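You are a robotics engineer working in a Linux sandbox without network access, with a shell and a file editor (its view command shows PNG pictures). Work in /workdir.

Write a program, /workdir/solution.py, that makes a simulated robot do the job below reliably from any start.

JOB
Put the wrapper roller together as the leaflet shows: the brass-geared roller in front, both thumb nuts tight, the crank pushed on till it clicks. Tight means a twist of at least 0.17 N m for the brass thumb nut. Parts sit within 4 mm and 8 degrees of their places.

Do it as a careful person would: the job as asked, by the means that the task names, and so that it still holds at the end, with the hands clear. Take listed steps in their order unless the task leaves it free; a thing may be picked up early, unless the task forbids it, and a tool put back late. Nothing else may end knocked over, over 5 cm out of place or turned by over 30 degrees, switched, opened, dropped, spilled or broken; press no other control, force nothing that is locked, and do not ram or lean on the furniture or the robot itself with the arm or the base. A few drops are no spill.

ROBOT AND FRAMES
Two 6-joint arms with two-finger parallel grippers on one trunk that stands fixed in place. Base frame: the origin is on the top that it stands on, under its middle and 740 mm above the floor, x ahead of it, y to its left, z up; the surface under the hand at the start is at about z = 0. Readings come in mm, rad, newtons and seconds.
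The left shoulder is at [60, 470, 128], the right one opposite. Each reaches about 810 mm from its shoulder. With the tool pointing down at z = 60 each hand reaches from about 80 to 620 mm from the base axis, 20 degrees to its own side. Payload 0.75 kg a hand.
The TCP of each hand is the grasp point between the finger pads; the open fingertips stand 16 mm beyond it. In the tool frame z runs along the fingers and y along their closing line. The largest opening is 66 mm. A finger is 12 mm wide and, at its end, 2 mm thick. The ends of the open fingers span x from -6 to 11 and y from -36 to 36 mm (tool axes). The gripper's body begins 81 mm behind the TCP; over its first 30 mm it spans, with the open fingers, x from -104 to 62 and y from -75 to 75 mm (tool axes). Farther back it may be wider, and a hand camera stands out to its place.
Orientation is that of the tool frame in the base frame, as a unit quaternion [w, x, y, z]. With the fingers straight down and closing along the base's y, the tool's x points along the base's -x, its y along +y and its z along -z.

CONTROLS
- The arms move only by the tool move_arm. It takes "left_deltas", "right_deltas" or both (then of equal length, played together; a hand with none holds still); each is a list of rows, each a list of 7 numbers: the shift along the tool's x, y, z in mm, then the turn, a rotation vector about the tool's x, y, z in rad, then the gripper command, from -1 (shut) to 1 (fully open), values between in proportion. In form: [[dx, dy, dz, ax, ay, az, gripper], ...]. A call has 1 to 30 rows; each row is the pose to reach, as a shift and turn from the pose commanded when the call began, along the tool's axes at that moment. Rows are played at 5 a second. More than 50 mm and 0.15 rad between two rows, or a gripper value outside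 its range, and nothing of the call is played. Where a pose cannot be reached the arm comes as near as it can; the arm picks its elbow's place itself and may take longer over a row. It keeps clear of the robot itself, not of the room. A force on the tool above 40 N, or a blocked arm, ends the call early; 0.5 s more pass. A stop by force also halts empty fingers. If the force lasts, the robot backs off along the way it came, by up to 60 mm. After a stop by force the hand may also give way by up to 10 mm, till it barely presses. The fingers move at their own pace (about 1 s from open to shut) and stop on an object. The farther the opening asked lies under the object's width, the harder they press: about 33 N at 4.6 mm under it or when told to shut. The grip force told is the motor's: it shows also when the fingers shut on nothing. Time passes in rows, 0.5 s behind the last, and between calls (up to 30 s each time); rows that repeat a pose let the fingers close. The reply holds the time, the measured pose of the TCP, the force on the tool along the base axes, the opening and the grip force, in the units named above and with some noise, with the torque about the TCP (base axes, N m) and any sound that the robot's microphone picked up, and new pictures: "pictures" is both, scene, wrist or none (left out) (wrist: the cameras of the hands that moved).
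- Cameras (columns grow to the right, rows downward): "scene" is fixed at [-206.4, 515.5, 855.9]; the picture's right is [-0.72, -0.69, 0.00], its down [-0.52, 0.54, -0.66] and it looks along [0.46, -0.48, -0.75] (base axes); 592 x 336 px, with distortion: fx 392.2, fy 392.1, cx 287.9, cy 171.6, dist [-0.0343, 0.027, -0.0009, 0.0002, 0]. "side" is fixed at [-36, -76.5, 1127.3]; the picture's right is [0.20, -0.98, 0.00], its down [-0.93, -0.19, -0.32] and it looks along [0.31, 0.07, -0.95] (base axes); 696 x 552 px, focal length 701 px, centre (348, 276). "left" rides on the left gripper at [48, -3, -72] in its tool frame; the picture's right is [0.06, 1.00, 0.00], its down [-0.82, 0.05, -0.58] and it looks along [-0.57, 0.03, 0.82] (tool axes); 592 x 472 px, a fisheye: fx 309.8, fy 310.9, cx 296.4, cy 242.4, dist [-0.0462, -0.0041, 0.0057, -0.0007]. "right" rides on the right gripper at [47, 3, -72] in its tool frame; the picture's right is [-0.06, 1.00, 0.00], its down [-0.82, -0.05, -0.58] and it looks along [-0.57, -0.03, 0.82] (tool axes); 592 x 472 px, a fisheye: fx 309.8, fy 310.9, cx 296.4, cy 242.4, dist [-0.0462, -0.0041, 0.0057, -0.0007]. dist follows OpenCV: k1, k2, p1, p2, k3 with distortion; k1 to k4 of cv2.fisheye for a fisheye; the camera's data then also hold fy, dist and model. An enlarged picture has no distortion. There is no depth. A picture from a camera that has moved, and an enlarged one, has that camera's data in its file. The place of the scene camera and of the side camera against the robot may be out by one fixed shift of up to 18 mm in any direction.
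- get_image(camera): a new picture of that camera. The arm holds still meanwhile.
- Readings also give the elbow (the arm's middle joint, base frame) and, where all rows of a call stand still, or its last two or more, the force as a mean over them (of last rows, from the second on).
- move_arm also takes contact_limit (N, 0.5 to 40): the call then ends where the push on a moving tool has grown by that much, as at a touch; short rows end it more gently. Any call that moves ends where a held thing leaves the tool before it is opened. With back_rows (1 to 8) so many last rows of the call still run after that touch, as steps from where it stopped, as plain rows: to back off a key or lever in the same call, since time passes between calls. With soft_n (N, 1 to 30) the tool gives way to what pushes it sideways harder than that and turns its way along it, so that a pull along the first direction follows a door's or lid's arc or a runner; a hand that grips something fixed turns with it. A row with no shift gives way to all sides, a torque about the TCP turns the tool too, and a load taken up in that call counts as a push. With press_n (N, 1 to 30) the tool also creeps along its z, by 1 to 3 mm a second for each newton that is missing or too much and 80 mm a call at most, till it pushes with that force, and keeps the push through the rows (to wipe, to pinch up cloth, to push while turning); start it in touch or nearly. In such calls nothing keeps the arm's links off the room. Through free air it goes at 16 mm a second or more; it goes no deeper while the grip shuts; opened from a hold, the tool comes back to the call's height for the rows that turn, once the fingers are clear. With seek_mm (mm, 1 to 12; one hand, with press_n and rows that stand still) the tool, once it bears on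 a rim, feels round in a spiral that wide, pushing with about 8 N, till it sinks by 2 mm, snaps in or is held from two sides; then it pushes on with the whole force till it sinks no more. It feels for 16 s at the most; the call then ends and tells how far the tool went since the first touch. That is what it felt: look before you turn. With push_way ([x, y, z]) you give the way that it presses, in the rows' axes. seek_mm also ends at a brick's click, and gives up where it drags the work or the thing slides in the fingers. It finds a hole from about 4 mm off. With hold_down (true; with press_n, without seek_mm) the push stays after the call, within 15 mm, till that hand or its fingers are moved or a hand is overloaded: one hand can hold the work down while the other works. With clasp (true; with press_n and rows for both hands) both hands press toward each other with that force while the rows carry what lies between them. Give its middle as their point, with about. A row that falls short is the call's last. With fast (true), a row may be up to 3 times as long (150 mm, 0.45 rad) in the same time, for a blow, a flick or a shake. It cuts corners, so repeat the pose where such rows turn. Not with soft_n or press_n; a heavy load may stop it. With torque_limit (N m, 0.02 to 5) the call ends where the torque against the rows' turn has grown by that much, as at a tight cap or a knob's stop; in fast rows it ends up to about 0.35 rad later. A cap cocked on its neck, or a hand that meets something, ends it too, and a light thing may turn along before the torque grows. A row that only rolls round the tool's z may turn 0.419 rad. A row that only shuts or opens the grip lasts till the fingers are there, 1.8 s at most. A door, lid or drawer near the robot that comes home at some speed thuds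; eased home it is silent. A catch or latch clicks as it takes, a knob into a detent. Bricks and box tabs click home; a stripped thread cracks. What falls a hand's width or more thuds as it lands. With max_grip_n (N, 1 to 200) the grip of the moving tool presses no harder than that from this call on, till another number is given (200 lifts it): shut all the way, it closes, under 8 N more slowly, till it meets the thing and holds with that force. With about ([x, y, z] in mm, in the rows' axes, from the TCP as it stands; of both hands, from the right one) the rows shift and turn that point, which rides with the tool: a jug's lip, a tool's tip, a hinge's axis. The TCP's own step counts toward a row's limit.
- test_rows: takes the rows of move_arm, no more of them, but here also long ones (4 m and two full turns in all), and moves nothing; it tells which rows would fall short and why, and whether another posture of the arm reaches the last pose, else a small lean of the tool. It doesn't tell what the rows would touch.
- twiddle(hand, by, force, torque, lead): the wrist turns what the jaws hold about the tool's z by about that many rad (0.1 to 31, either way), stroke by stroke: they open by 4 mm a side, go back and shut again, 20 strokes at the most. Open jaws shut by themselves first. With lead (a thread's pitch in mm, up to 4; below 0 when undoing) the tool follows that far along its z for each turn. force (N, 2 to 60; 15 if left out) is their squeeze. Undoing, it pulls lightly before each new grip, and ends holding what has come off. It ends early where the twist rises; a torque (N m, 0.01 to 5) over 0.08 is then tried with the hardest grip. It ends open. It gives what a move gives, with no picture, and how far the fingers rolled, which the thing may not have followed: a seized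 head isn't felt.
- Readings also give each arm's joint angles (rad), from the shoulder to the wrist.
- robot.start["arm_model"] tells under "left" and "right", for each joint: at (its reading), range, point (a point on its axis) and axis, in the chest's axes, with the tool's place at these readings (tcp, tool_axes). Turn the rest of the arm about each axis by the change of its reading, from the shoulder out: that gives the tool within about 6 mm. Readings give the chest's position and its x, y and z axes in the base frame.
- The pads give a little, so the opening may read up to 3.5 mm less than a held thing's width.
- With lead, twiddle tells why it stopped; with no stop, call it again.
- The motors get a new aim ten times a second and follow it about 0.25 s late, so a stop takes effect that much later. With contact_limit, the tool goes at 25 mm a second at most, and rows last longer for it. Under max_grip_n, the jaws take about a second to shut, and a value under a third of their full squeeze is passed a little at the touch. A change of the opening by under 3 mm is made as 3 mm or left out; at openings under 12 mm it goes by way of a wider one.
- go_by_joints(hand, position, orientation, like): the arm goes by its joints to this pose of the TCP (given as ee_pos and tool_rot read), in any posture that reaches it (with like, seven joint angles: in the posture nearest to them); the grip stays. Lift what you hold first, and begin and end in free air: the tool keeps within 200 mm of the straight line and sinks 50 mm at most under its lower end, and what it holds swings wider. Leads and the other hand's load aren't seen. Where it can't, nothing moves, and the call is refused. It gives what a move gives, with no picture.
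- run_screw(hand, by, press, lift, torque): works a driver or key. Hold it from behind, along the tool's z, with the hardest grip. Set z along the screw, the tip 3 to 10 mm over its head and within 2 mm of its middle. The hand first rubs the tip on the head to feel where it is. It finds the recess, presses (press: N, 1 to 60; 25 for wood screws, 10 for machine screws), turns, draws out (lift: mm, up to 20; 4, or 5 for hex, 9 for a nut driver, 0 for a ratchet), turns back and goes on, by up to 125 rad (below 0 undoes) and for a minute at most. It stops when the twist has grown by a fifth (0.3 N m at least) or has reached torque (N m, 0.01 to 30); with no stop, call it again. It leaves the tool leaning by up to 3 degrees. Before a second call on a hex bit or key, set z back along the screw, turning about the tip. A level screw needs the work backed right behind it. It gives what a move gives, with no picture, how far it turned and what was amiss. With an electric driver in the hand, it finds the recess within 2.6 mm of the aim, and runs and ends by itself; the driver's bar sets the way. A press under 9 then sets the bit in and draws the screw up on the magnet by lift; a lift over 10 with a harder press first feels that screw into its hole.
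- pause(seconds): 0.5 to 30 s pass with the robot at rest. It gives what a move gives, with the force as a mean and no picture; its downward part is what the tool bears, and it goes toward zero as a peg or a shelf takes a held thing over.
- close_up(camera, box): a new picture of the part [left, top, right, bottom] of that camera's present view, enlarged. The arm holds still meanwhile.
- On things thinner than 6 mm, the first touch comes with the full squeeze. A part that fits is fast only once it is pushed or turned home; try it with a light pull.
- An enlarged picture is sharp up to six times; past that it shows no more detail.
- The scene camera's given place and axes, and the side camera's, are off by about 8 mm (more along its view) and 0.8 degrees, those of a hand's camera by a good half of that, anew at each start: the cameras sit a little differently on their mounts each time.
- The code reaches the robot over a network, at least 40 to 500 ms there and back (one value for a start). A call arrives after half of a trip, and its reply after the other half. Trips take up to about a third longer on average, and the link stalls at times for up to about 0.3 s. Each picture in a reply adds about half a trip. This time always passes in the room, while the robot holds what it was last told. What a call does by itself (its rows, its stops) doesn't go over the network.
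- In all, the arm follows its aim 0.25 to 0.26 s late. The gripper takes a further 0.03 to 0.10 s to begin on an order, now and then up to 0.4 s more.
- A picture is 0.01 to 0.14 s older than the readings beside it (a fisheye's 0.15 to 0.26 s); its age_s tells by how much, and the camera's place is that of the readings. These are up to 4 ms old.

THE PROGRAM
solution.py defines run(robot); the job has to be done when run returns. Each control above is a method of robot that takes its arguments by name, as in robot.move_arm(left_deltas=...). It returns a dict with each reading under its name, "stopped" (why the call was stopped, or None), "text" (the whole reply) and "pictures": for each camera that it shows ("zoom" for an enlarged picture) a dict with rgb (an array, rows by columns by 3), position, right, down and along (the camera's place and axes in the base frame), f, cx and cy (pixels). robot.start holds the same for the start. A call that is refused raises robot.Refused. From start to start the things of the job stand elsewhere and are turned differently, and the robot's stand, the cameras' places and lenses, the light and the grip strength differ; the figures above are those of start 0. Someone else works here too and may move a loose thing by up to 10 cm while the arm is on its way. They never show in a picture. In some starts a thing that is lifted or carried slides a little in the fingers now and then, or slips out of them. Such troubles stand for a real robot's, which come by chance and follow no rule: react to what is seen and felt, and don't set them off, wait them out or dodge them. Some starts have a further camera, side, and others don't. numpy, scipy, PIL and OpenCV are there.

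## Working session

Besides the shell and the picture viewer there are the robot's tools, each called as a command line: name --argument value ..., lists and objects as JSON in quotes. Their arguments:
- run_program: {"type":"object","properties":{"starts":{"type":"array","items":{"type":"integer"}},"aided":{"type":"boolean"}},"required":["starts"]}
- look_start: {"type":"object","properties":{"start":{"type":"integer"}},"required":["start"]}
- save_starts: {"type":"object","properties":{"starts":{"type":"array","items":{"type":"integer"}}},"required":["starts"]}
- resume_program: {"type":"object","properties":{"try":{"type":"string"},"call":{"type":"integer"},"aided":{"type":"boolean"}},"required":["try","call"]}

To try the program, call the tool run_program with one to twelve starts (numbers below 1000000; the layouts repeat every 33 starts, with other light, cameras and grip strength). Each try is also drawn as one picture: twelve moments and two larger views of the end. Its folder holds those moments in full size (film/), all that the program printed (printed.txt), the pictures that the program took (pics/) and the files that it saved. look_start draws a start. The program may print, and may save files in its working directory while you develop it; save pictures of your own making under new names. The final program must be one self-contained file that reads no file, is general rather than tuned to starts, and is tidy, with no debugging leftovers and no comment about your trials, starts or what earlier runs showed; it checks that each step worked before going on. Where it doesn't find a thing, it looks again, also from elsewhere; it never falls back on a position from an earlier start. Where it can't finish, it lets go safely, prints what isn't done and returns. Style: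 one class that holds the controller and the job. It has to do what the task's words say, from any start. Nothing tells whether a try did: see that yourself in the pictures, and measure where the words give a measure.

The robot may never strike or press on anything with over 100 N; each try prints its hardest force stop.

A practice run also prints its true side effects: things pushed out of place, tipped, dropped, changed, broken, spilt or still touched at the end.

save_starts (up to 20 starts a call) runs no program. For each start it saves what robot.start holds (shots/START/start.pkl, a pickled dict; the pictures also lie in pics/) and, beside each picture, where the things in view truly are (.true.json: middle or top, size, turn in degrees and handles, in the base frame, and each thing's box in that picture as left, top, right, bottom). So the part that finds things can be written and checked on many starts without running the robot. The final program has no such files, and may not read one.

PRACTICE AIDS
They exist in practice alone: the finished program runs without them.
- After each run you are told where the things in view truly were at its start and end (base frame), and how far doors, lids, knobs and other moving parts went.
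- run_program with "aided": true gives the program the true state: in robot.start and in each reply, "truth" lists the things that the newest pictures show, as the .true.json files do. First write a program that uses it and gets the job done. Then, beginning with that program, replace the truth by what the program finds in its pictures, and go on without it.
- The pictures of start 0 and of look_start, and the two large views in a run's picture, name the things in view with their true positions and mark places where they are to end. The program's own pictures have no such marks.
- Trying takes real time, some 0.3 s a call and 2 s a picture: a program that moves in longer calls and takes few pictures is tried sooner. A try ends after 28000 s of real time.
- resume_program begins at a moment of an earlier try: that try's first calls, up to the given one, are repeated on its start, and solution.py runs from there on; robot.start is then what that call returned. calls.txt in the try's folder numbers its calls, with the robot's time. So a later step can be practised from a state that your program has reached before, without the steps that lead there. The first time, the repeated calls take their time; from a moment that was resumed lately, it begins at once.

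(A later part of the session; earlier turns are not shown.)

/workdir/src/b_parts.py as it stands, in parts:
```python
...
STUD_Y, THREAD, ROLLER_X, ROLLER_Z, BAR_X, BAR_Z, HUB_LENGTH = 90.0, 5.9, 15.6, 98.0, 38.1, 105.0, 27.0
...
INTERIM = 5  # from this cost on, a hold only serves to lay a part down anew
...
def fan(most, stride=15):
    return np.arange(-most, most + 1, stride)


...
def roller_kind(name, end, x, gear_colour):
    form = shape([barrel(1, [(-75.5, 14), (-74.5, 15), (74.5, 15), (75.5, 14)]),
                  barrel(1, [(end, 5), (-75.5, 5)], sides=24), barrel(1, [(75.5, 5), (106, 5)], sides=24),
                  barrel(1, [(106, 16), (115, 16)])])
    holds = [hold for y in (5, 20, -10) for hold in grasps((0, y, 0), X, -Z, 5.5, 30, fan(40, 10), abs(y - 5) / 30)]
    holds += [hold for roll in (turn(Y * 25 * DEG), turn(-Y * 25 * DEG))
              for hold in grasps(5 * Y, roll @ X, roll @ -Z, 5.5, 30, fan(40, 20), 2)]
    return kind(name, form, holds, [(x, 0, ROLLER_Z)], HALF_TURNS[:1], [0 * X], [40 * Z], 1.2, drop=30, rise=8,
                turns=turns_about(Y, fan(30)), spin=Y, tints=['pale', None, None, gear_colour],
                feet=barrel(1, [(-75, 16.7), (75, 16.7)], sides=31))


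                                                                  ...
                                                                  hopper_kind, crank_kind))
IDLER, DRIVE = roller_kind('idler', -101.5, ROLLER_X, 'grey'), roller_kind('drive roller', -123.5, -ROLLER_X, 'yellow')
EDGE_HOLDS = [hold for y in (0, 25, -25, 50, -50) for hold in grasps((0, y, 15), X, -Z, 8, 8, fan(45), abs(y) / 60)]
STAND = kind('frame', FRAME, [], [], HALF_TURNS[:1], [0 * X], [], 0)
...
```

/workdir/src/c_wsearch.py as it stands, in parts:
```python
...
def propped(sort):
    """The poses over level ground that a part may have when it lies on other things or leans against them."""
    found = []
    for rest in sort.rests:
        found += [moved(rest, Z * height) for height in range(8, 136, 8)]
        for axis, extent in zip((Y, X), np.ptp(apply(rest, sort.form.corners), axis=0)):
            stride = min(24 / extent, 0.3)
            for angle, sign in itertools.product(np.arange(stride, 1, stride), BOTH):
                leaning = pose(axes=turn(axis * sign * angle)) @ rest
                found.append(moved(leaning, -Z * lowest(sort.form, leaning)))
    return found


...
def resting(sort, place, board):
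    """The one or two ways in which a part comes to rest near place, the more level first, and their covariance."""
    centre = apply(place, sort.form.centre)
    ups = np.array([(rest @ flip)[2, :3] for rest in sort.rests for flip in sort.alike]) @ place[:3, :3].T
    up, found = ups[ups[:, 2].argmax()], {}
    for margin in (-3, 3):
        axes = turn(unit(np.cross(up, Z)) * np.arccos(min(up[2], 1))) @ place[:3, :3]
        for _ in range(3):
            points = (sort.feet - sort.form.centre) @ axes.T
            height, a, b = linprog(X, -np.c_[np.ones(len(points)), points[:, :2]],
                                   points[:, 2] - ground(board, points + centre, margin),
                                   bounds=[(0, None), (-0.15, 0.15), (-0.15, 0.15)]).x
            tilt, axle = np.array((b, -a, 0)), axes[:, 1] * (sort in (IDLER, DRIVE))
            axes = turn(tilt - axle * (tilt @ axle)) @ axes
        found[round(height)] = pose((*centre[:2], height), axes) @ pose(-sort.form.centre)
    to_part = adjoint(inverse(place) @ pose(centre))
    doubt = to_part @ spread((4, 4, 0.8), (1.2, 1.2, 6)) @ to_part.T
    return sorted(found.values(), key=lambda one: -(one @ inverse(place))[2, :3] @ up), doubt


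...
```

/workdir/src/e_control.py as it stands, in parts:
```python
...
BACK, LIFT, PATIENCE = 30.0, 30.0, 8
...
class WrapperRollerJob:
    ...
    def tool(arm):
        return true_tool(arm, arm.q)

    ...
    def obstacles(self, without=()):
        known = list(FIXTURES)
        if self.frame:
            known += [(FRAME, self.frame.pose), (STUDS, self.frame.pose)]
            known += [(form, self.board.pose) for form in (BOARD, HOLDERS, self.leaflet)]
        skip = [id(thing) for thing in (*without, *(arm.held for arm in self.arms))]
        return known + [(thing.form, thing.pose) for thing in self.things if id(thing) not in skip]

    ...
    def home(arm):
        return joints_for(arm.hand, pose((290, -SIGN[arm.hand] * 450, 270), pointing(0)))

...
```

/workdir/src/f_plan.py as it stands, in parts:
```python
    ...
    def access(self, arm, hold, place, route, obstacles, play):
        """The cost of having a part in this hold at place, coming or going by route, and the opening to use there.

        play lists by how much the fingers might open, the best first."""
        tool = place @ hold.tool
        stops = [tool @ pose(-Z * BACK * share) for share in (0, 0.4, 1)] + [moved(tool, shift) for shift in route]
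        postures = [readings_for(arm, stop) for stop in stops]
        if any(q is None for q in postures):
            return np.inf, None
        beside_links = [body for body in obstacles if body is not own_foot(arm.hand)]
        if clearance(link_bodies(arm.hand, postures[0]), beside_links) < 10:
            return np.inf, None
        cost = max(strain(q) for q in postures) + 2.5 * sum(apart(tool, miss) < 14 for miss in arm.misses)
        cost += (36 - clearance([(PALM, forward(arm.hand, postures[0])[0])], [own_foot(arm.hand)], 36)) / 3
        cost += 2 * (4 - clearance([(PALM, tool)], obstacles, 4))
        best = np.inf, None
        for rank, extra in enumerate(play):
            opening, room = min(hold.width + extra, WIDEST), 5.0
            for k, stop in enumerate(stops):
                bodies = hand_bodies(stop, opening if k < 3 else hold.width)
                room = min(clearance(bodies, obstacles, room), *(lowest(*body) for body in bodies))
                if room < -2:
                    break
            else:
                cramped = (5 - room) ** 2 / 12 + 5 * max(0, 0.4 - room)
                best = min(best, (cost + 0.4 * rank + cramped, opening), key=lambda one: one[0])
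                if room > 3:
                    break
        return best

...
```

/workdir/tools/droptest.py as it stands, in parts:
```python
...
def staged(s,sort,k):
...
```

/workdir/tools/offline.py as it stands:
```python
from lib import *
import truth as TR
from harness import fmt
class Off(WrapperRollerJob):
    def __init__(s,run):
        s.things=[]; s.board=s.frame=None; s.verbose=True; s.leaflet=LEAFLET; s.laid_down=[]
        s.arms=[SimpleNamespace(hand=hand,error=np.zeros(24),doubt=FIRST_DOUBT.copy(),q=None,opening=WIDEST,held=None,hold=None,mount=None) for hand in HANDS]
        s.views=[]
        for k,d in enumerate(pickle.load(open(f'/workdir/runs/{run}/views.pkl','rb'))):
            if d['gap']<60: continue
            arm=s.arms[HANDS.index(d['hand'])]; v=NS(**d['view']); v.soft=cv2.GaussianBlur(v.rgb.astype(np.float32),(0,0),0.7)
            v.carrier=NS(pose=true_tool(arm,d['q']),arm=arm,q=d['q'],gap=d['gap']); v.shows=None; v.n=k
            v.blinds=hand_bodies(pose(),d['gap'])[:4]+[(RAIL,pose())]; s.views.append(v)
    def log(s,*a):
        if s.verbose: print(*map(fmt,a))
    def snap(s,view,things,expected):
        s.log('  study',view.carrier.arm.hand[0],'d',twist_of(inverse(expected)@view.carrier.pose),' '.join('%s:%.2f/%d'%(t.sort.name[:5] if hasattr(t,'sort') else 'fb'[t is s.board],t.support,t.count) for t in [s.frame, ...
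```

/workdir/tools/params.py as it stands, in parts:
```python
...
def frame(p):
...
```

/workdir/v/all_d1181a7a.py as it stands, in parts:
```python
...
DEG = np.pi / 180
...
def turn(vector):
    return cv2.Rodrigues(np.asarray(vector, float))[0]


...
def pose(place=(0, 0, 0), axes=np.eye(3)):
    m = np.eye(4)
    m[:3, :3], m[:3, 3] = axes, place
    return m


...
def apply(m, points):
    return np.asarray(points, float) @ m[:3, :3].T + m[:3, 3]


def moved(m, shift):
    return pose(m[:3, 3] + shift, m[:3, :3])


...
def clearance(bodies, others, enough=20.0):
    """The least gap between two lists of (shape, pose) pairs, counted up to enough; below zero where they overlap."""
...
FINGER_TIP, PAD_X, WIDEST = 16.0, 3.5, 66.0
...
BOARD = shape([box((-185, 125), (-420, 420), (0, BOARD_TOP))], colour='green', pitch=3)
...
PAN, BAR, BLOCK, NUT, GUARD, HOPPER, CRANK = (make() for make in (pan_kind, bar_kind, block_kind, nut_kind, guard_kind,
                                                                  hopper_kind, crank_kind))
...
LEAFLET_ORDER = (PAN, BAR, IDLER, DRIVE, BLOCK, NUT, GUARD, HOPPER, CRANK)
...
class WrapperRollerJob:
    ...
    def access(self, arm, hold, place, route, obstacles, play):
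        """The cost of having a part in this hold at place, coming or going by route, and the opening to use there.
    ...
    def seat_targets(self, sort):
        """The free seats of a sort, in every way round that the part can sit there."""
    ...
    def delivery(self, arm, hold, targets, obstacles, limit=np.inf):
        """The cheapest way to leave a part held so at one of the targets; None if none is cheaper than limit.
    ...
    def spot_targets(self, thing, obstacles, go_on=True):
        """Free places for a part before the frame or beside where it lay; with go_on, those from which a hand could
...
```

```bash
cd /workdir && sed -n 330,623p src/g_handle.py; cat tools/main_stuck.py | tail -80
```

```text
        if thing.support < free - 0.12 or not seated(sort, place, thing.pose):
            thing.support, thing.pose = free, free_pose
        if sort is BAR:
            self.sort_out_bar(views, thing, place, 400)
        sure = sort is not BAR or thing.ends > 0.35
        self.study(views, [thing], [belief(thing, thing.pose, spread(0.2, 0.1))], (3,))
        return sure and thing.support > 0.5 and seated(sort, place, thing.pose)

    def confirm(self, thing, seat, arm, watched):
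        """Looks, if need be from two heights, whether a part that was let go is in its seat, and notes that."""
        arms = [arm, self.other(arm)] if watched else [arm]
        thing.seat = None
        if not self.in_seat(thing, seat, arms):
            self.follow(arm, [self.raised(arm, arm.q, 60)], 0.6)
            if not self.in_seat(thing, seat, arms):
                if thing.support < 0.5:
                    self.forget(thing)
                raise RuntimeError(f'the {thing.sort.name} is not in its seat')
        thing.seat = inverse(self.frame.pose) @ thing.pose

    # ------------------------------------------------------------ the bars, which nothing holds lengthwise

    def bars(self):
        """The bars, the one that is farthest off the middle of its slots first."""
        return sorted((thing for thing in self.things if thing.sort is BAR), key=lambda bar: -abs(bar.seat[1, 3]))

    def bars_centred(self):
        """Looks at both ends of the bars; True if neither is so far off the middle that sliding it is worth while."""
        views = [self.overlook(arm, apply(self.frame.pose, (0, -SIGN[arm.hand] * 102, CHEEK_TOP - 10)),
                               SIGN[arm.hand] * 50, 210) for arm in self.arms]
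        views = [view for view in views if view]
        for view in views:
            self.study([view])
        self.study(views, learn=False)
        for bar in self.bars():
            seat = pose((np.sign(bar.seat[0, 3]) * BAR_X, 0, BAR_Z))
            bar.pose = self.frame.pose @ seat
            self.sort_out_bar(views, bar, bar.pose)
            off = (inverse(self.frame.pose) @ bar.pose)[1, 3] if bar.ends > 0.35 else bar.seat[1, 3]
            bar.seat = moved(seat, Y * off)
            self.log('  bar', seat[0, 3], off, bar.ends, self.true('bar'))  # DEV
        self.place_frame(self.frame.pose)
        return abs(self.bars()[0].seat[1, 3]) < 1.7 + 0.35 * self.slides

    def slide_bar(self):
        """Pinches the upper edge of the bar that is farthest off the middle and slides it back in its slots."""
        bar, self.slides = self.bars()[0], self.slides + 1
        options = [(*self.access(arm, hold, bar.pose, [], self.obstacles([bar]), (14, 10)), arm, hold)
                   for arm in self.arms for hold in EDGE_HOLDS]
        _, opening, arm, hold = min(options, key=lambda option: option[0] + option[3].cost)
        if opening is None:
            raise RuntimeError('no hand can slide the bar')
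        self.park(self.other(arm))
        arm.opening = opening
        self.travel(arm, self.reach(arm, self.hover(arm, bar.pose @ hold.tool, bar)))
        self.study(self.look(arm))
        tool, shift = bar.pose @ hold.tool, -np.clip(bar.seat[1, 3], -8, 8) * bar.pose[:3, 1]
        self.settle(arm, tool @ pose(-Z * 24), tool[:3, 2], 1.3)
        arm.misses.append(tool)
        if self.advance(arm, tool, np.inf, 13, 6) > 4:
            raise RuntimeError('the fingers did not get round the bar')
        try:
            self.set_fingers(arm, 0)
            self.relax(arm)
            self.log('  pinched', arm.hand, opening, arm.gap, twist_of(inverse(tool) @ self.tool(arm)), self.true('bar'))  # DEV
            self.advance(arm, moved(self.tool(arm), shift), np.inf, 2)
        finally:
            self.set_fingers(arm, opening)
        self.line(arm, moved(self.tool(arm), 12 * Z), 0.3)
        self.line(arm, self.hover(arm, tool, bar), 0.3)

    # ------------------------------------------------------------ the nuts

    def wrench(self, seat):
        """The hand for turning a nut in a seat, and its pose on the frame: as upright as the reach allows, wound back.

        The fingertips stay well above the block, on which they would catch."""
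        middle = apply(self.frame.pose @ seat, 14.5 * Z)
        for lean, arm in itertools.product(range(12), self.arms[::1 if middle[1] > 0 else -1]):
            x, y, _ = middle - SHOULDER[arm.hand]
            tool = pose(middle, pointing(np.arctan2(y, x) / DEG, lean)) @ pose(-9 * Z)
            q = readings_for(arm, tool)
            if q is not None and q[2] > 0.55 and readings_for(arm, tool @ pose(-Z * 15)) is not None:
                q[5] = -SIGN[arm.hand] * WOUND_BACK
                return arm, inverse(self.frame.pose) @ true_tool(arm, q)
        raise RuntimeError('no hand reaches the nut')

    def wind_down(self, arm, hold, rise):
        """Turns a nut that stands so far above its seat in long strokes till it is snug; True once it then stands a
        short stroke with a proof twist."""
        snug, proofs = False, itertools.chain(PROOFS, itertools.repeat(PROOFS[-1]))
        for stroke in range(20):
            tool = moved(self.frame.pose @ hold, Z * max(0.6 * (rise - stroke), 0))
            tool = tool @ pose(axes=turn(Z * 0.12 * (stroke % 3)))
            self.roll(arm, SIGN[arm.hand] * (self.reach(arm, tool)[5] - arm.goal[5]))
            if stroke and np.linalg.norm((self.tool(arm) - tool)[:2, 3]) > 7:
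                return False
            if apart(self.tool(arm), tool) > 2.8:
                self.settle(arm, tool, tool[:3, 2], 1.0, tries=4)
                self.relax(arm)
            self.set_fingers(arm, 0)
            gripped, tight = abs(arm.gap - 22) < 3, False
            if gripped and snug:
                tight, snug = self.roll(arm, 0.6, 0.12, torque_limit=next(proofs)), False
            elif gripped:
                snug = self.roll(arm, STROKE, 0.25, torque_limit=SNUG)
            gripped = abs(arm.gap - 22) < 3 and apart(self.tool(arm), tool, 0) < 8
            self.set_fingers(arm, 38)
            if tight or not gripped:
                return tight
        return False

    def watch_nut(self, nut, seat, arm):
        """Looks how far above a seat a nut stands on its stud; None if the picture doesn't show it there."""
        views, place = self.look(arm), self.frame.pose @ seat
        self.study(views, learn=False)
        starts = [moved(place, Z * rise + shift)
                  for shift in (0 * X, 2 * X, -2 * X, 2 * Y, -2 * Y) for rise in (0, THREAD)]
        self.refit(views, nut, starts, spread((1.5, 1.5, 1), (3, 3, 1)), good=1, reaches=(8, 5, 3))
        x, y, z = apply(inverse(place) @ nut.pose, 18 * Z) - 18 * Z
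        self.log('  nut', nut.support, x, y, z, self.true('nut'))  # DEV
        return float(np.clip(z, 0, THREAD)) if nut.support > 0.45 and np.hypot(x, y) < 5 else None

    def tighten(self, nut):
        """Turns a nut down till it stands the proof twist, and looks whether it is down on the block."""
        stud = min(NUT.seats, key=lambda seat: np.linalg.norm(seat[:3, 3] - nut.seat[:3, 3]))
        seat = moved(stud, -Z * THREAD)
        arm, hold = self.wrench(seat)
        self.park(self.other(arm))
        arm.opening = 46
        self.travel(arm, self.reach(arm, self.frame.pose @ hold @ pose(-Z * 15)))
        self.study(self.look(arm))
        proved = self.wind_down(arm, hold, nut.seat[2, 3] - seat[2, 3])
        self.frame.covariance = self.frame.covariance + FRAME_DOUBT
        self.follow(arm, [self.raised(arm, arm.q, 15), self.raised(arm, arm.q, 50)], 0.4)
        self.set_fingers(arm, WIDEST)
        rise = self.watch_nut(nut, seat, arm)
        if rise is None or proved and rise > 2.5:
            self.follow(arm, [self.raised(arm, arm.q, 40)], 0.6)
            rise = self.watch_nut(nut, seat, arm)
        if rise is None and not proved:
            self.forget(nut)
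            raise RuntimeError('a nut is not on its stud')
        nut.seat, nut.tight = moved(seat, Z * (rise or 0)), proved and (rise or 0) <= 2.5
        nut.pose = self.frame.pose @ nut.seat
        if not nut.tight:
            raise RuntimeError('a nut did not get tight')

    # ------------------------------------------------------------ the crank

    def pusher(self, hub, gap):
        """The tool's pose with the fingertips square on to the end of the crank's hub, so far from it."""
        axes = self.frame.pose[:3, :3]
        tips = pose(apply(hub, -HUB_LENGTH * Y) - gap * axes[:, 1], axes @ pointing(90, 90, 90))
        return tips @ pose((-PAD_X, 0, -FINGER_TIP))

    def watch_crank(self, crank, arm):
        """Looks how the crank hangs on the shaft; it swings down and creeps out a little as long as it is loose."""
        views, seat = self.look(arm), self.frame.pose @ CRANK.seats[0]
        self.study(views, learn=False)
        starts = [seat @ hanging for hanging in HANGING[::-1 if self.clicked else 1]]
        starts += [between(seat, self.frame.pose @ crank.seat, share) for share in (0.25, 0.5, 0.75, 1)]
        self.refit(views, crank, starts, spread((1.5, 4, 1.5), (5, 12, 4)))
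        x, y, z = apply(inverse(seat) @ crank.pose, -10 * Y)
        self.log('  crank', crank.support, inverse(seat) @ crank.pose, self.clicked, self.true('crank'))  # DEV
        if crank.support < 0.5 or np.hypot(x, z) > 6 or y < -29:
            self.forget(crank)
            raise RuntimeError('the crank is not on the shaft')
        crank.seat = inverse(self.frame.pose) @ crank.pose
        self.study(views, [crank], [belief(crank, crank.pose, spread(1, 1))], (3,))

    def press_home(self, crank):
        """Pushes the crank along the shaft with the fingertips till it clicks, and looks whether it stays there."""
        arm, way = self.arms[1], self.frame.pose[:3, 1]
        self.park(self.other(arm))
        arm.opening = 44
        crank.pose = self.frame.pose @ CRANK.seats[0] @ HANGING[0]
        self.travel(arm, self.reach(arm, self.pusher(crank.pose, 25)), 8)
        self.watch_crank(crank, arm)
        if not self.clicked:
            arm.way_out = [self.tool(arm)]
            self.set_fingers(arm, 9)
            self.settle(arm, self.pusher(crank.pose, 8), way, 0.7)
            self.advance(arm, self.pusher(self.frame.pose @ CRANK.seats[0], 3), np.inf, 4, 3)
            self.push(arm, self.pusher(self.frame.pose @ CRANK.seats[0], 0), way, 36)
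            self.frame.covariance = self.frame.covariance + FRAME_DOUBT
            self.line(arm, arm.way_out.pop(), 0.3)
            self.set_fingers(arm, 44)
            self.watch_crank(crank, arm)
        crank.tight = self.clicked and crank.seat[1, 3] > CRANK.seats[0][1, 3] - 5.5
        if not crank.tight:
            self.clicked = False
            raise RuntimeError('the crank did not click home')

    # ------------------------------------------------------------ the job

    def recover(self):
        """After a step that failed: takes note of what has left the fingers and gets the hands into free air."""
        for arm in self.arms:
            if arm.held and arm.gap < 0.7:
                arm.held.pose = self.tool(arm) @ arm.hold
                self.forget(arm.held)
                arm.held = None
            way_out, arm.way_out = arm.way_out, []
            if not way_out and not arm.held and self.room_for(arm, arm.q, self.obstacles()) < 5:
                way_out = [self.tool(arm) @ pose(-Z * BACK)]
            for tool in way_out:
                if readings_for(arm, tool) is not None:
                    self.line(arm, tool, 0.3)
            for _ in range(5):
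                if self.room_for(arm, arm.q, self.obstacles()) < 3:
                    self.follow(arm, [self.raised(arm, arm.q, 25)], 0.3)

    def unfastened(self):
        """The nuts and the crank that are on their studs or shaft but not yet fast there."""
        return [thing for thing in self.things
                if thing.sort in (NUT, CRANK) and thing.seat is not None and not thing.tight]

    def done(self, sort):
        seats_taken = sum(thing.sort is sort and thing.seat is not None for thing in self.things)
        return seats_taken == len(sort.seats) and not any(thing.sort is sort for thing in self.unfastened())

    def next_step(self, sort):
        arm = next((arm for arm in self.arms if arm.held), None)
        loose = [thing for thing in self.things if thing.sort is sort and thing.seat is None]
        self.mark('step ' + sort.name)  # DEV
        if arm:
            self.deliver(arm)
        elif self.unfastened():
            (self.tighten if sort is NUT else self.press_home)(self.unfastened()[0])
        elif loose and self.last_place is None:
            self.take(max(loose, key=lambda thing: thing.pose[2, 3] > 60))
        else:
            self.locate(sort)

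    def persist(self, is_done, work):
        """Repeats work till it is done, going on from however things stand after a mishap."""
        mishaps, shaken = 0, False
        for _ in range(4 * PATIENCE):
            try:
                if shaken:
                    shaken = False
                    self.recover()
                    if not any(arm.held for arm in self.arms):
                        self.check_frame()
                if is_done():
                    return
                work()
            except (RuntimeError, self.robot.Refused) as error:
                self.log('TROUBLE', error)  # DEV
                mishaps, shaken = mishaps + 1, True
                if mishaps > PATIENCE:
                    raise
                print('Mishap:', error)
                self.frame.covariance = self.frame.covariance + FRAME_DOUBT
        raise RuntimeError('the work does not get on')

    def mount(self, sort):
        """Gets all parts of a sort into their seats. A roller may shift a bar on its way in, so a check follows."""
        self.persist(functools.partial(self.done, sort), functools.partial(self.next_step, sort))
        if sort is DRIVE:
            self.persist(self.bars_centred, self.slide_bar)

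    def withdraw(self):
        """Puts down what a hand still holds and takes both hands away from the work."""
        for arm in self.arms * 2:
            try:
                self.recover()
                if arm.held:
                    arm.tries = PATIENCE
                    self.deliver(arm)
                self.park(arm)
            except Exception as error:
                print('While withdrawing:', error)

    def run(self):
        try:
            for arm in self.arms:
                self.synchronise(arm)
            for arm in self.arms:
                self.park(arm)
            self.get_bearings()
            for sort in LEAFLET_ORDER:
                self.mount(sort)
        except Exception as error:
            self.log(__import__('traceback').format_exc()[-1500:])  # DEV
            print('Stopped:', error)
        self.withdraw()
        undone = [sort.name for sort in LEAFLET_ORDER if not self.done(sort)]
        print('Not done: ' + ', '.join(undone) if undone else 'The wrapper roller is put together.')


def run(robot):
    WrapperRollerJob(robot).run()
import sys; sys.path.insert(0,'/workdir/tools')
from harness import *
def run(robot):
    s=Dev(robot); block=robot.start['time_s']>1000
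    try:
        for arm in s.arms: s.synchronise(arm)
        for arm in s.arms: s.park(arm)
        stock=s.take_stock
        def first(views,bounds,lost=None,least=0.3):
            done=[(PAN,0),(BAR,0),(BAR,1),(IDLER,0)]+[(DRIVE,0),(BLOCK,1)]*block
            for sort,k in done: s.things.append(NS(sort=sort,form=sort.form,pose=s.frame.pose@sort.seats[k],seat=sort.seats[k],tight=False,propped=False))
            s.take_stock=stock; stock(views,bounds,lost)
        s.take_stock=first
        s.get_bearings()
        s.mount(BLOCK if block else DRIVE)
    except Exception: print(traceback.format_exc()[-600:])
    s.withdraw(); s.save()
```

```bash
cd /workdir && ls runs | tail -8; d=$(ls -d runs/066*); ls $d | head -20; cat tools/lg; grep -n "candidate drive\|PLAN\|DELIVER\|TROUBLE" $d/log.txt 2>/dev/null | cut -c1-200 | tail -60
```

```text
063_start473
063_start481
063_start487
063_start488
064_start468
064_start470
065_start468
066_start468
calls.txt
dev.pkl
film
film.png
log.txt
look0005.png
look0008.png
look0011.png
look0014.png
look0018.png
look0021.png
look0024.png
look0027.png
look0031.png
look0034.png
look0037.png
look0040.png
look0044.png
look0047.png
look0050.png
#!/bin/bash
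# lg RUN [from_call] [to_call] : compact log
awk -v a=${2:-30} -v b=${3:-99999} '($1+0>=a && $1+0<=b) || $1+0==0' /workdir/runs/$1*/log.txt | grep -v -e candidate -e MARK | cut -c1-${W:-190}
90:  27  603   candidate drive roller False 0.52 0.64 383 0.28 [557.8 285.0 17.2 -1.2 -0.1 -1.5]
91:  27  603   candidate drive roller False 0.15 0.14 481 0.05 [253.9 -156.2 23.8 -0.1 -4.3 177.1]
92:  27  603   candidate drive roller False 0.43 0.29 404 0.06 [558.7 316.5 16.0 -0.1 1.8 178.9]
93:  27  603   candidate drive roller False 0.40 0.41 76 0.21 [155.1 -498.7 16.1 -1.0 0.0 -2.2]
125:  53  657   candidate drive roller False 0.70 0.72 402 0.49 [563.1 284.6 18.8 0.1 0.3 -5.4]
126:  53  657   candidate drive roller False 0.25 0.18 292 0.10 [336.3 -405.0 25.4 -1.8 -1.8 86.6]
127:  53  657   candidate drive roller False 0.40 0.25 397 0.07 [556.3 308.3 18.8 -0.4 6.5 -174.5]
128:  53  657   candidate drive roller True 0.23 0.22 403 0.09 [221.6 -171.0 8.2 75.9 -0.1 163.0]
129:  53  657   candidate drive roller True 0.26 0.43 156 0.12 [187.0 -480.5 19.0 -3.4 -17.7 0.3]
130:  53  657   candidate drive roller True 0.28 0.15 411 0.08 [221.7 -171.4 6.7 -26.6 1.9 -177.8]
131:  53  657   candidate drive roller True 0.29 0.39 154 0.13 [187.1 -481.4 19.2 -2.8 -50.5 0.7]
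132:  53  657   candidate drive roller True 0.20 0.29 316 0.08 [176.4 -317.2 134.7 -4.4 0.9 -24.5]
133:  53  657   candidate drive roller True 0.24 0.12 324 0.08 [343.2 -402.5 23.5 38.3 -39.2 84.3]
134:  53  657   candidate drive roller True 0.19 0.11 483 0.04 [254.2 -160.4 15.8 -82.2 -8.2 154.2]
135:  53  657   candidate drive roller True 0.26 0.14 308 0.09 [345.9 -404.7 28.5 10.2 -14.7 86.8]
136:  53  657   candidate drive roller True 0.20 0.43 173 0.11 [189.0 -478.0 34.0 1.0 -0.1 -0.7]
137:  53  657   candidate drive roller True 0.44 0.47 411 0.18 [549.6 280.6 52.3 -8.8 2.1 -9.1]
146:  79  724   candidate drive roller False 0.62 0.66 485 0.40 [558.6 285.1 15.7 -1.5 0.1 -1.5]
147:  79  724   candidate drive roller False 0.51 0.30 494 0.07 [554.0 267.3 20.6 -0.5 6.7 -175.4]
148:  79  724   candidate drive roller False 0.51 0.19 493 0.06 [554.9 227.9 20.0 -0.5 8.0 -174.8]
149:  79  724   candidate drive roller False 0.54 0.20 502 0.06 [558.5 189.2 15.7 -0.3 1.3 -178.5]
150:  79  724   candidate drive roller True 0.70 0.80 491 0.42 [562.2 284.9 20.4 1.5 30.4 -7.0]
151:  79  724   candidate drive roller True 0.68 0.75 483 0.41 [562.6 284.9 20.0 -1.2 -16.0 -6.3]
152:  79  724   candidate drive roller True 0.70 0.74 483 0.39 [562.3 284.8 20.1 2.9 47.6 -6.4]
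153:  79  724   candidate drive roller True 0.23 0.18 466 0.07 [221.7 -171.4 6.3 83.8 0.7 159.1]
154:  79  724   candidate drive roller True 0.67 0.74 481 0.38 [562.6 284.8 19.5 -2.1 -37.1 -6.6]
155:  79  724   candidate drive roller True 0.65 0.74 485 0.39 [562.3 284.8 20.2 1.0 16.2 -6.4]
156:  79  724   candidate drive roller True 0.29 0.29 274 0.11 [175.1 -311.6 136.8 -0.3 0.3 -25.2]
157:  79  724   candidate drive roller True 0.23 0.12 474 0.07 [221.7 -164.8 6.3 29.6 0.8 177.5]
158:  79  724   candidate drive roller True 0.67 0.73 482 0.43 [562.9 284.9 19.9 -0.9 0.4 -5.5]
159:  79  724   candidate drive roller True 0.34 0.38 526 0.09 [452.3 122.1 141.0 0.5 2.3 179.3]
161:  79  724 PLAN drive roller [562.2 284.9 20.4 1.5 30.4 -7.0] left 3.88 open 54 to [406.9 -0.7 98.0 0.0 -30.0 0.0] 0 44
170:  94  775 DELIVER drive roller left 1.18 to [406.5 -0.9 98.0 0.0 -30.0 0.1] 0 44
188: 115  807 TROUBLE the drive roller did not go in
190: 118  811 DELIVER drive roller left 1.11 to [406.3 -0.9 98.0 -0.0 -30.0 -0.0] 0 44
204: 133  832 TROUBLE the drive roller did not go in
206: 136  836 DELIVER drive roller left 1.07 to [406.1 -1.1 98.0 -0.0 -30.0 -0.0] 0 44
220: 151  858 TROUBLE the drive roller did not go in
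222: 154  862 DELIVER drive roller left 1.12 to [406.1 -1.0 98.0 -0.0 -30.0 -0.1] 0 44
236: 169  884 TROUBLE the drive roller did not go in
238: 172  887 DELIVER drive roller left 6.16 to [181.6 99.3 16.0 0.0 0.0 0.1] 0 35
260: 199  936 PLAN drive roller [191.4 97.7 15.0 0.1 0.0 0.7] right 3.26 open 54 to [407.6 -0.6 98.0 -0.0 15.0 0.1] 30 44
269: 209  960 DELIVER drive roller right 2.52 to [407.7 -0.8 98.0 -0.0 15.0 0.1] 30 44
```

```bash
cd /workdir && cat tools/ed.py && python3 - <<'E'
import sys; sys.path.insert(0,'tools')
import re
def sub(f,a,b):
    s=open(f).read(); assert s.count(a)==1,(f,a,s.count(a)); open(f,'w').write(s.replace(a,b))
sub('src/b_parts.py',"fan(40, 20), 2)]","fan(40, 20), INTERIM)]")
sub('src/b_parts.py',"""IDLER, DRIVE = roller_kind('idler', -101.5, ROLLER_X, 'grey'), roller_kind('drive roller', -123.5, -ROLLER_X, 'yellow')
""","""ROLLERS = roller_kind('idler', -101.5, ROLLER_X, 'grey'), roller_kind('drive roller', -123.5, -ROLLER_X, 'yellow')
IDLER, DRIVE = ROLLERS
""")
sub('src/c_wsearch.py',"axes[:, 1] * (sort in (IDLER, DRIVE))","axes[:, 1] * (sort in ROLLERS)")
sub('src/c_wsearch.py',"""        for axis, extent in zip((Y, X), np.ptp(apply(rest, sort.form.corners), axis=0)):
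""","""        along_x, along_y, _ = np.ptp(apply(rest, sort.form.corners), axis=0)
        for axis, extent in [(X, along_y)] if sort in ROLLERS else [(Y, along_x), (X, along_y)]:
""")
E
cat tools/droptest.py | head -60; cat tools/build.py
```

```text
def sub(path,a,b,cnt=1):
    path='/workdir/src/'+path if '/' not in path else path
    s=open(path).read()
    assert a in s,(path,a)
    open(path,'w').write(s.replace(a,b,cnt))
def between(path,a,b,new):
    path='/workdir/src/'+path if '/' not in path else path
    s=open(path).read(); i=s.index(a); j=s.index(b,i+1) if b else len(s)
    open(path,'w').write(s[:i]+new+s[j:])
"""droptest.py sortprefix n seed : plans from random dropped poses till the part is seated"""
import sys; sys.path.insert(0,'/workdir/tools')
from plantest import *
from multiprocessing import Pool
def staged(s,sort,k):
    j=world(s)
    for so in LEAFLET_ORDER:
        ths=[t for t in j.things if t.sort is so]
        if so is sort: ths,th=ths[:k],ths[k]
        for t in ths:
            seat=j.seat_targets(so)[-1].seat if so in(BLOCK,NUT) else j.seat_targets(so)[0].seat if so is BAR else so.seats[0]
            t.seat=seat; t.pose=j.frame.pose@seat
        if so is sort: break
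    for t in j.things: t.been=[]; t.propped=False
    return j,th
def play(j,th,legs=4):
    txt=''
    for leg in range(legs):
        th.origin=th.pose; p=j.plan(th,functools.partial(j.choose,th))
        if not p: return 'FAIL',txt
        j.laid_down=[*j.laid_down,p.leave.target.place]
        th.pose=p.leave.target.place; th.seat=p.leave.target.seat
        txt+='%s%.1f>%s '%(p.arm.hand[0],p.cost,'seat' if th.seat is not None else '(%d,%d,up%s)'%(*apply(th.pose,th.form.centre)[:2],np.round(th.pose[2,:3]).astype(int).tolist()))
        if th.seat is not None: return 'ok',txt
    return 'LOOP',txt
def case(a):
    name,seed=a; sort=[k for k in LEAFLET_ORDER if k.name.startswith(name)][0]; r=np.random.default_rng(seed)
    s=int(r.choice([0,8,13,8,1,10])); j,th=staged(s,sort,int(r.integers(len(sort.seats)))); home=apply(th.pose,th.form.centre)
    while True:
        u=r.uniform(0,0.9); xy=home[:2]*(1-u)+j.frame.pose[:2,3]*u+r.normal(0,45,2)
        k=int(r.integers(len(sort.rests))) if sort is not BAR else 1; yaw=r.uniform(0,360) if sort.spin is None or sort in(NUT,CRANK) else r.normal(0,25)
        P=pose((*xy,0),turn(Z*yaw*DEG))@sort.rests[k]; P=moved(P,np.r_[xy-apply(P,sort.form.centre)[:2],0])
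        P=resting(sort,P,j.board)[0][0]
        if clearance([(sort.form,P)],[b for b in j.obstacles([th]) if b[0] is not BOARD])>0: break
    th.pose=P; t0=time.process_time(); res,txt=play(j,th)
    return name,res,'s%d seed%d f%s at(%d,%d) rest%d yaw%d: %s %.0fs'%(s,seed,j.frame.pose[:2,3].astype(int),*xy,k,yaw,txt,time.process_time()-t0)
if __name__=='__main__':
    names=sys.argv[1].split(','); n=int(sys.argv[2]); s0=int(sys.argv[3]); cnt={}
    with Pool(int(os.environ.get('J',os.cpu_count()))) as P:
        for name,res,txt in P.imap_unordered(case,[(nm,s0+k) for nm in names for k in range(n)]):
            cnt.setdefault(name,[]).append(res)
            if res!='ok' or os.environ.get('V'): print(name,res,txt[:230],flush=True)
    print({k:'%d/%d'%(v.count('ok'),len(v)) for k,v in cnt.items()})
"""writes the final solution.py from src/"""
import glob,re,sys
src=''.join(open(f).read() for f in sorted(glob.glob('/workdir/src/*.py')))
src=''.join(l for l in src.splitlines(True) if not l.rstrip().endswith('# DEV'))
src=re.sub(r'\n{4,}','\n\n\n',src)
open(sys.argv[1] if len(sys.argv)>1 else '/workdir/solution.py','w').write(src)
```

```bash
cd /workdir && nproc && (time python3 tools/droptest.py idler,drive 20 0) 2>&1 | tail -15
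```

```text
2
drive FAIL s1 seed3 f[415   0] at(512,85) rest0 yaw-4:  14s
drive FAIL s1 seed8 f[415   0] at(503,47) rest0 yaw-4:  13s
drive FAIL s1 seed10 f[415   0] at(507,102) rest0 yaw-4:  13s
drive FAIL s0 seed11 f[415   0] at(511,131) rest0 yaw-7:  13s
drive FAIL s0 seed14 f[415   0] at(512,93) rest0 yaw-5:  12s
drive FAIL s10 seed15 f[415 -50] at(502,5) rest0 yaw1:  13s
drive FAIL s1 seed17 f[415   0] at(511,105) rest0 yaw10:  13s
{'idler': '20/20', 'drive': '13/20'}

real	2m34.749s
user	5m1.253s
sys	0m0.546s
```

```bash
cd /workdir && cat tools/plantest.py | head -50; cat > /tmp/t1.py <<'E'
import sys; sys.path.insert(0,'/workdir/tools')
from droptest import *
def mk(name,seed):
    sort=[k for k in LEAFLET_ORDER if k.name.startswith(name)][0]; r=np.random.default_rng(seed)
    s=int(r.choice([0,8,13,8,1,10])); j,th=staged(s,sort,int(r.integers(len(sort.seats)))); home=apply(th.pose,th.form.centre)
    while True:
        u=r.uniform(0,0.9); xy=home[:2]*(1-u)+j.frame.pose[:2,3]*u+r.normal(0,45,2)
        k=int(r.integers(len(sort.rests))) if sort is not BAR else 1; yaw=r.uniform(0,360) if sort.spin is None or sort in(NUT,CRANK) else r.normal(0,25)
        P=pose((*xy,0),turn(Z*yaw*DEG))@sort.rests[k]; P=moved(P,np.r_[xy-apply(P,sort.form.centre)[:2],0])
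        P=resting(sort,P,j.board)[0][0]
        if clearance([(sort.form,P)],[b for b in j.obstacles([th]) if b[0] is not BOARD])>0: break
    th.pose=P; return j,th
for seed in (3,8,10,11,14,17):
    j,th=mk('drive',seed); ob=j.obstacles([th]); ok=[]
    for h in th.sort.holds:
        for arm in j.arms:
            c,o=j.access(arm,h,th.pose,[LIFT*Z],ob,(24,16,10))
            if o: ok.append((arm.hand[0],round(h.cost,1),round(c,1),o))
    print(seed,th.pose[:3,3].round(),ok)
E
python3 /tmp/t1.py
```

```text
import sys; sys.path.insert(0,'/workdir/tools')
from offline import *
def world(s):
    j=Off.__new__(Off); j.things=[]; j.verbose=False; j.leaflet=LEAFLET; j.laid_down=[]
    j.arms=[NS(hand=hand,error=np.zeros(24),q=None,opening=WIDEST,held=None,hold=None,misses=[]) for hand in HANDS]
    T=TR.things(s); fr=[t for t in T if 'frame' in t['name']][0]
    o=np.array(fr['centre'])-(0,14,77); j.frame=NS(form=FRAME,pose=pose(o)); j.board=NS(form=BOARD,pose=pose(o))
    K={'pan':PAN,'bar':BAR,'drive':DRIVE,'idler':IDLER,'block':BLOCK,'nut':NUT,'guard':GUARD,'hopper':HOPPER,'crank':CRANK}
    for t in T:
        k=[v for n,v in K.items() if n in t['name'].split()]
        if not k: continue
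        k=k[0]; R=turn(Z*(t['yaw']+90)*DEG)
        if k in(DRIVE,IDLER): R=np.eye(3)
        elif k is CRANK: R=turn(-Y*90*DEG)
        elif t['tilt']>60: R=R@turn((Y if k is BAR else X)*90*DEG)
        P=pose(np.array(t['centre'])-R@k.form.centre,R)
        j.things.append(NS(sort=k,form=k.form,pose=P,seat=None,tilt=t['tilt']))
    return j
if __name__=='__main__':
  for s in map(int,sys.argv[1:]):
    j=world(s); out=[]; t0=time.time()
    for sort in LEAFLET_ORDER:
        for th in [t for t in j.things if t.sort is sort]:
            txt=sort.name[:4]+':'
            for leg in range(3):
                th.origin=th.pose; p=j.plan(th,functools.partial(j.choose,th))
                if not p: txt+='FAIL'; break
                tl=p.leave.target.place@p.hold.tool
                txt+='%s%.1f/%d%s '%(p.arm.hand[0],p.cost,np.degrees(np.arccos(-tl[2,2])),'d%d'%p.leave.drop if p.leave.drop else '')
                th.pose=p.leave.target.place; th.seat=p.leave.target.seat
                j.laid_down=[*j.laid_down,th.pose] if th.seat is None else []
                if th.seat is not None: break
            if th.seat is None: th.seat=j.seat_targets(sort)[0].seat; th.pose=j.frame.pose@th.seat
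            out.append(txt.strip())
    print(s,j.frame.pose[:2,3].astype(int),' | '.join(out),'%.0fs'%(time.time()-t0),flush=True)
3 [513.  89.  25.] [('l', np.float64(6.0), np.float64(10.0), 40), ('l', np.float64(6.0), np.float64(15.7), 40)]
8 [504.  51.  25.] []
10 [508. 107.  25.] [('l', np.float64(6.0), np.float64(11.0), 40), ('l', np.float64(6.0), np.float64(16.7), 40)]
11 [512. 136.  25.] [('l', np.float64(6.0), np.float64(1.4), 40), ('l', np.float64(5.5), np.float64(6.8), 46), ('l', np.float64(5.5), np.float64(1.3), 40)]
14 [513.  98.  25.] [('l', np.float64(6.0), np.float64(2.0), 40), ('l', np.float64(6.0), np.float64(12.6), 40)]
17 [511. 110.  25.] []
```

```bash
cd /workdir && cat > /tmp/t2.py <<'E'
exec(open('/tmp/t1.py').read().split('for seed in')[0])
for seed in (11,14):
    j,th=mk('drive',seed); ob=j.obstacles([th]); th.origin=th.pose
    for go in (True,False):
        T=j.spot_targets(th,ob,go)
        print(seed,go,len(T),[(t.places[0][:2,3].round().tolist(),round(np.degrees(np.arctan2(t.places[0][1,0],t.places[0][0,0]))),round(t.cost,1)) for t in T[:8]])
        arm=j.arms[0]
        for h in th.sort.holds:
            c,o=j.access(arm,h,th.pose,[LIFT*Z],ob,(24,16,10))
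            if o:
                print('  hold',h.cost,round(c,1),h.tool[:3,2].round(2),[round(j.access(arm,h,t.places[0],t.route,ob,(14,8,5))[0],1) for t in T[:12]])
E
python3 /tmp/t2.py | sed 's/np.float64//g' | cut -c1-400
```

```text
11 True 0 []
  hold 6.0 1.4 [ 0.32 -0.64 -0.69] []
  hold 5.5 6.8 [ 0.4  -0.34 -0.85] []
  hold 5.5 1.3 [ 0.4  -0.34 -0.85] []
11 False 0 []
  hold 6.0 1.4 [ 0.32 -0.64 -0.69] []
  hold 5.5 6.8 [ 0.4  -0.34 -0.85] []
  hold 5.5 1.3 [ 0.4  -0.34 -0.85] []
14 True 0 []
  hold 6.0 2.0 [ 0.32 -0.64 -0.69] []
  hold 6.0 12.6 [ 0.32 -0.64 -0.69] []
14 False 0 []
  hold 6.0 2.0 [ 0.32 -0.64 -0.69] []
  hold 6.0 12.6 [ 0.32 -0.64 -0.69] []
```

```bash
cd /workdir && python3 - <<'E'
def sub(f,a,b):
    s=open(f).read(); assert s.count(a)==1,(f,a,s.count(a)); open(f,'w').write(s.replace(a,b))
sub('src/b_parts.py',"fan(40, 20), INTERIM)]","fan(40, 20), 2)]")
E
ls shots | sort -n | tr '\n' ' ' | cut -c1-400; echo; sed -n 1,25p tools/offline.py; sed -n 1,20p tools/truth.py
(python3 tools/plantest.py $(seq 0 2 32) > /tmp/planA0.txt 2>&1 & python3 tools/plantest.py $(seq 1 2 32) > /tmp/planA1.txt 2>&1; wait); cat /tmp/planA0.txt /tmp/planA1.txt | sort -n > /tmp/planA.txt; wc -l /tmp/planA.txt; head -3 /tmp/planA.txt
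```

```text
0 1 2 3 4 5 6 7 8 9 10 11 12 13 14 15 16 17 18 19 20 21 22 23 24 25 26 27 28 29 30 31 32 33 34 35 36 37 38 39 40 41 

from lib import *
import truth as TR
from harness import fmt
class Off(WrapperRollerJob):
    def __init__(s,run):
        s.things=[]; s.board=s.frame=None; s.verbose=True; s.leaflet=LEAFLET; s.laid_down=[]
        s.arms=[SimpleNamespace(hand=hand,error=np.zeros(24),doubt=FIRST_DOUBT.copy(),q=None,opening=WIDEST,held=None,hold=None,mount=None) for hand in HANDS]
        s.views=[]
        for k,d in enumerate(pickle.load(open(f'/workdir/runs/{run}/views.pkl','rb'))):
            if d['gap']<60: continue
            arm=s.arms[HANDS.index(d['hand'])]; v=NS(**d['view']); v.soft=cv2.GaussianBlur(v.rgb.astype(np.float32),(0,0),0.7)
            v.carrier=NS(pose=true_tool(arm,d['q']),arm=arm,q=d['q'],gap=d['gap']); v.shows=None; v.n=k
            v.blinds=hand_bodies(pose(),d['gap'])[:4]+[(RAIL,pose())]; s.views.append(v)
    def log(s,*a):
        if s.verbose: print(*map(fmt,a))
    def snap(s,view,things,expected):
        s.log('  study',view.carrier.arm.hand[0],'d',twist_of(inverse(expected)@view.carrier.pose),' '.join('%s:%.2f/%d'%(t.sort.name[:5] if hasattr(t,'sort') else 'fb'[t is s.board],t.support,t.count) for t in [s.frame,s.board,*things]))
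import json,glob
def things(s):
    out={}
    for c in ['side','scene','left','right']:
        try: d=json.load(open(f'/workdir/shots/{s}/pics/000_{c}.true.json'))
        except FileNotFoundError: continue
        for t in d['things']:
            out[(t['name'],tuple(t['centre']))]=t
    return list(out.values())
33 /tmp/planA.txt
0 [415   0] pan:l0.3/0d3 | bar:r0.8/30 | bar:r7.4/0 r2.3/90 | idle:l1.8/30d21 | driv:l3.3/33d30 | bloc:l0.0/0 | bloc:r0.0/0 | nut:r0.8/0 | nut:l3.0/40 | guar:r3.2/0 l3.2/3d12 | hopp:r0.0/40 | cran:r2.4/50 48s
1 [415   0] pan:l0.3/0d3 | bar:r0.8/30 | bar:r0.4/15 | idle:l1.8/30d21 | driv:l3.3/33d30 | bloc:r0.5/0 | bloc:l0.0/0 | nut:l0.3/0 | nut:r0.4/0 | guar:r3.2/0 l3.2/3d12 | hopp:r0.0/40 | cran:r2.5/50 13s
2 [415   0] pan:l0.3/0d3 | bar:r0.8/30 | bar:r0.4/15 | idle:l1.8/30d21 | driv:l3.3/33d30 | bloc:l0.0/0 | bloc:r0.5/15 | nut:r0.8/0 | nut:l3.0/40 | guar:r3.2/0 l3.2/3d12 | hopp:r0.0/40 | cran:r2.5/50 13s
```

```bash
cd /workdir && python3 - <<'E'
def sub(f,a,b):
    s=open(f).read(); assert s.count(a)==1,(f,a,s.count(a)); open(f,'w').write(s.replace(a,b))
sub('src/f_plan.py',"""        best = np.inf, None
        for rank, extra in enumerate(play):
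            opening, room = min(hold.width + extra, WIDEST), 5.0
""","""        stops += [moved(tool, shift * share) for shift in route[-1:] for share in (0.35, 0.7)]
        best = np.inf, None
        for rank, extra in enumerate(play):
            opening, room = min(hold.width + extra, WIDEST), 5.0
""")
E
(python3 tools/plantest.py $(seq 0 2 32) > /tmp/planB0.txt 2>&1 & python3 tools/plantest.py $(seq 1 2 32) > /tmp/planB1.txt 2>&1; wait); cat /tmp/planB0.txt /tmp/planB1.txt | sort -n > /tmp/planB.txt
python3 - <<'E'
A=open('/tmp/planA.txt').read().splitlines(); B=open('/tmp/planB.txt').read().splitlines()
print(len(A),len(B))
for a,b in zip(A,B):
    pa,pb=a.rsplit(' ',1)[0].split(' | '),b.rsplit(' ',1)[0].split(' | ')
    d=[(x,y) for x,y in zip(pa,pb) if x!=y]
    if d: print(a.split()[0],d)
E
```

```text
33 33
```

```bash
cd /workdir; cat > /tmp/t3.py <<'E'
exec(open('/tmp/t1.py').read().split('for seed in')[0])
j,th=staged(6,DRIVE,0); ob=j.obstacles([th]); arm=j.arms[0]
for h in DRIVE.holds:
    if h.cost>=2:
        l=j.delivery(arm,h,j.seat_targets(DRIVE),ob)
        if l:
            t=l.target.place@h.tool; print(round(h.cost,1),'roll',round(np.degrees(np.arcsin(t[2,1]))),'drop',l.drop,'cost',round(l.cost,1))
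E
python3 /tmp/t3.py; (time python3 tools/droptest.py idler,drive 20 0) 2>&1 | tail -12
```

```text
3.0 roll -10 drop 27 cost 2.5
3.0 roll 10 drop 27 cost 2.4
2.5 roll -10 drop 27 cost 2.8
2.5 roll 10 drop 27 cost 2.6
3.0 roll -5 drop 30 cost 2.6
3.0 roll 5 drop 30 cost 2.6
2.5 roll -5 drop 30 cost 2.6
2.5 roll 5 drop 30 cost 2.6
2.0 roll 25 drop 30 cost 17.8
2.0 roll -10 drop 30 cost 10.9
drive FAIL s1 seed8 f[415   0] at(503,47) rest0 yaw-4:  18s
drive FAIL s10 seed15 f[415 -50] at(502,5) rest0 yaw1:  18s
drive FAIL s1 seed17 f[415   0] at(511,105) rest0 yaw10:  19s
{'idler': '20/20', 'drive': '17/20'}

real	1m43.351s
user	3m19.927s
sys	0m0.502s
```

```bash
cd /workdir && python3 tools/build.py final_067.py && awk 'length>120' final_067.py | wc -l; grep -c "DEV\|self.log" final_067.py; python3 -c "import final_067; print('ok')"; cp tools/main_stuck.py solution.py; sed -n 860,870p runs/063_start470/calls.txt | cut -c1-150
```

```text
0
0
ok
860 1347.5 s move_arm
861 1348.6 s pause
862 1348.8 s get_image
863 1348.9 s get_image
864 1354.4 s move_arm
865 1357.4 s move_arm
866 1361.1 s move_arm
```

resume_program --try "063_start468" --call 315

```text
start 468: the program ran to its end; ended at 820 s after 122 calls; force stops 0; side effects: none; picture: runs/067_start468/film.png
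truly, at the start (base frame, mm): steel flour pan middle [267.0, 343.0, 18.0], turned 145.0 degrees; white wiper bar middle [490.0, -397.0, 23.0], turned 83.0 degrees; drive roller middle [490.0, 281.0, 25.0], turned 0.0 degrees; blue bearing block middle [127.0, -63.0, 15.0], turned -2.0 degrees; white wiper bar middle [557.0, -356.0, 15.0], turned 96.0 degrees; idler roller middle [420.0, 292.0, 25.0], turned 0.0 degrees; blue bearing block middle [266.0, 113.0, 23.0], turned 25.0 degrees; yellow hopper middle [213.0, -334.0, 26.0], turned -116.0 degrees; grey gear guard middle [375.0, -195.0, 58.0], turned -90.0 degrees; brass thumb nut middle [274.0, -109.0, 17.0], turned -139.0 degrees; brass thumb nut middle [275.0, -155.0, 17.0], turned -90.0 degrees; crank middle [400.0, -317.0, 19.0], turned 0.0 degrees; delivery label middle [295.0, -650.0, 75.0], turned -90.0 degrees; label feeder middle [321.0, -650.0, 38.0], turned -90.0 degrees; red roller frame middle [415.0, 14.0, 77.0], turned -90.0 degrees; green drying board middle [385.0, 0.0, 11.0], turned -90.0 degrees
truly, at the end (base frame, mm): steel flour pan middle [414.0, 1.0, 31.0], turned -90.0 degrees; white wiper bar middle [454.0, 0.0, 105.0], turned 90.0 degrees; drive roller middle [399.0, -4.0, 98.0], turned 0.0 degrees; blue bearing block middle [127.0, -63.0, 15.0], turned -2.0 degrees; white wiper bar middle [377.0, 1.0, 105.0], turned 90.0 degrees; idler roller middle [431.0, 6.0, 98.0], turned -180.0 degrees; blue bearing block middle [266.0, 113.0, 23.0], turned 25.0 degrees; yellow hopper middle [213.0, -334.0, 26.0], turned -116.0 degrees; grey gear guard middle [375.0, -195.0, 58.0], turned -90.0 degrees; brass thumb nut middle [274.0, -109.0, 17.0], turned -139.0 degrees; brass thumb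 nut middle [275.0, -155.0, 17.0], turned -90.0 degrees; crank middle [400.0, -317.0, 19.0], turned 0.0 degrees; delivery label middle [295.0, -650.0, 75.0], turned -90.0 degrees; label feeder middle [321.0, -650.0, 38.0], turned -90.0 degrees; prawn dumpling pack middle [125.0, -665.0, 20.0], turned -87.0 degrees; chicken dumpling pack middle [25.0, -665.0, 20.0], turned -87.0 degrees
calls 122 pics 33 real 301 cpu 102
```

```bash
cd /workdir && grep -n "PLAN\|DELIVER\|TROUBLE" runs/067_start468/log.txt | cut -c1-200; cat runs/067_start468/printed.txt | tail -5
```

```text
161:  79  720 PLAN drive roller [562.5 285.0 19.6 -0.5 1.8 -6.6] left 3.25 open 54 to [406.9 -0.8 98.0 -0.0 15.0 0.1] 30 44
171:  90  765 DELIVER drive roller left 2.65 to [406.9 -0.8 98.0 -0.0 15.0 0.1] 30 44
calls 122 pics 33 real 301 cpu 102
```

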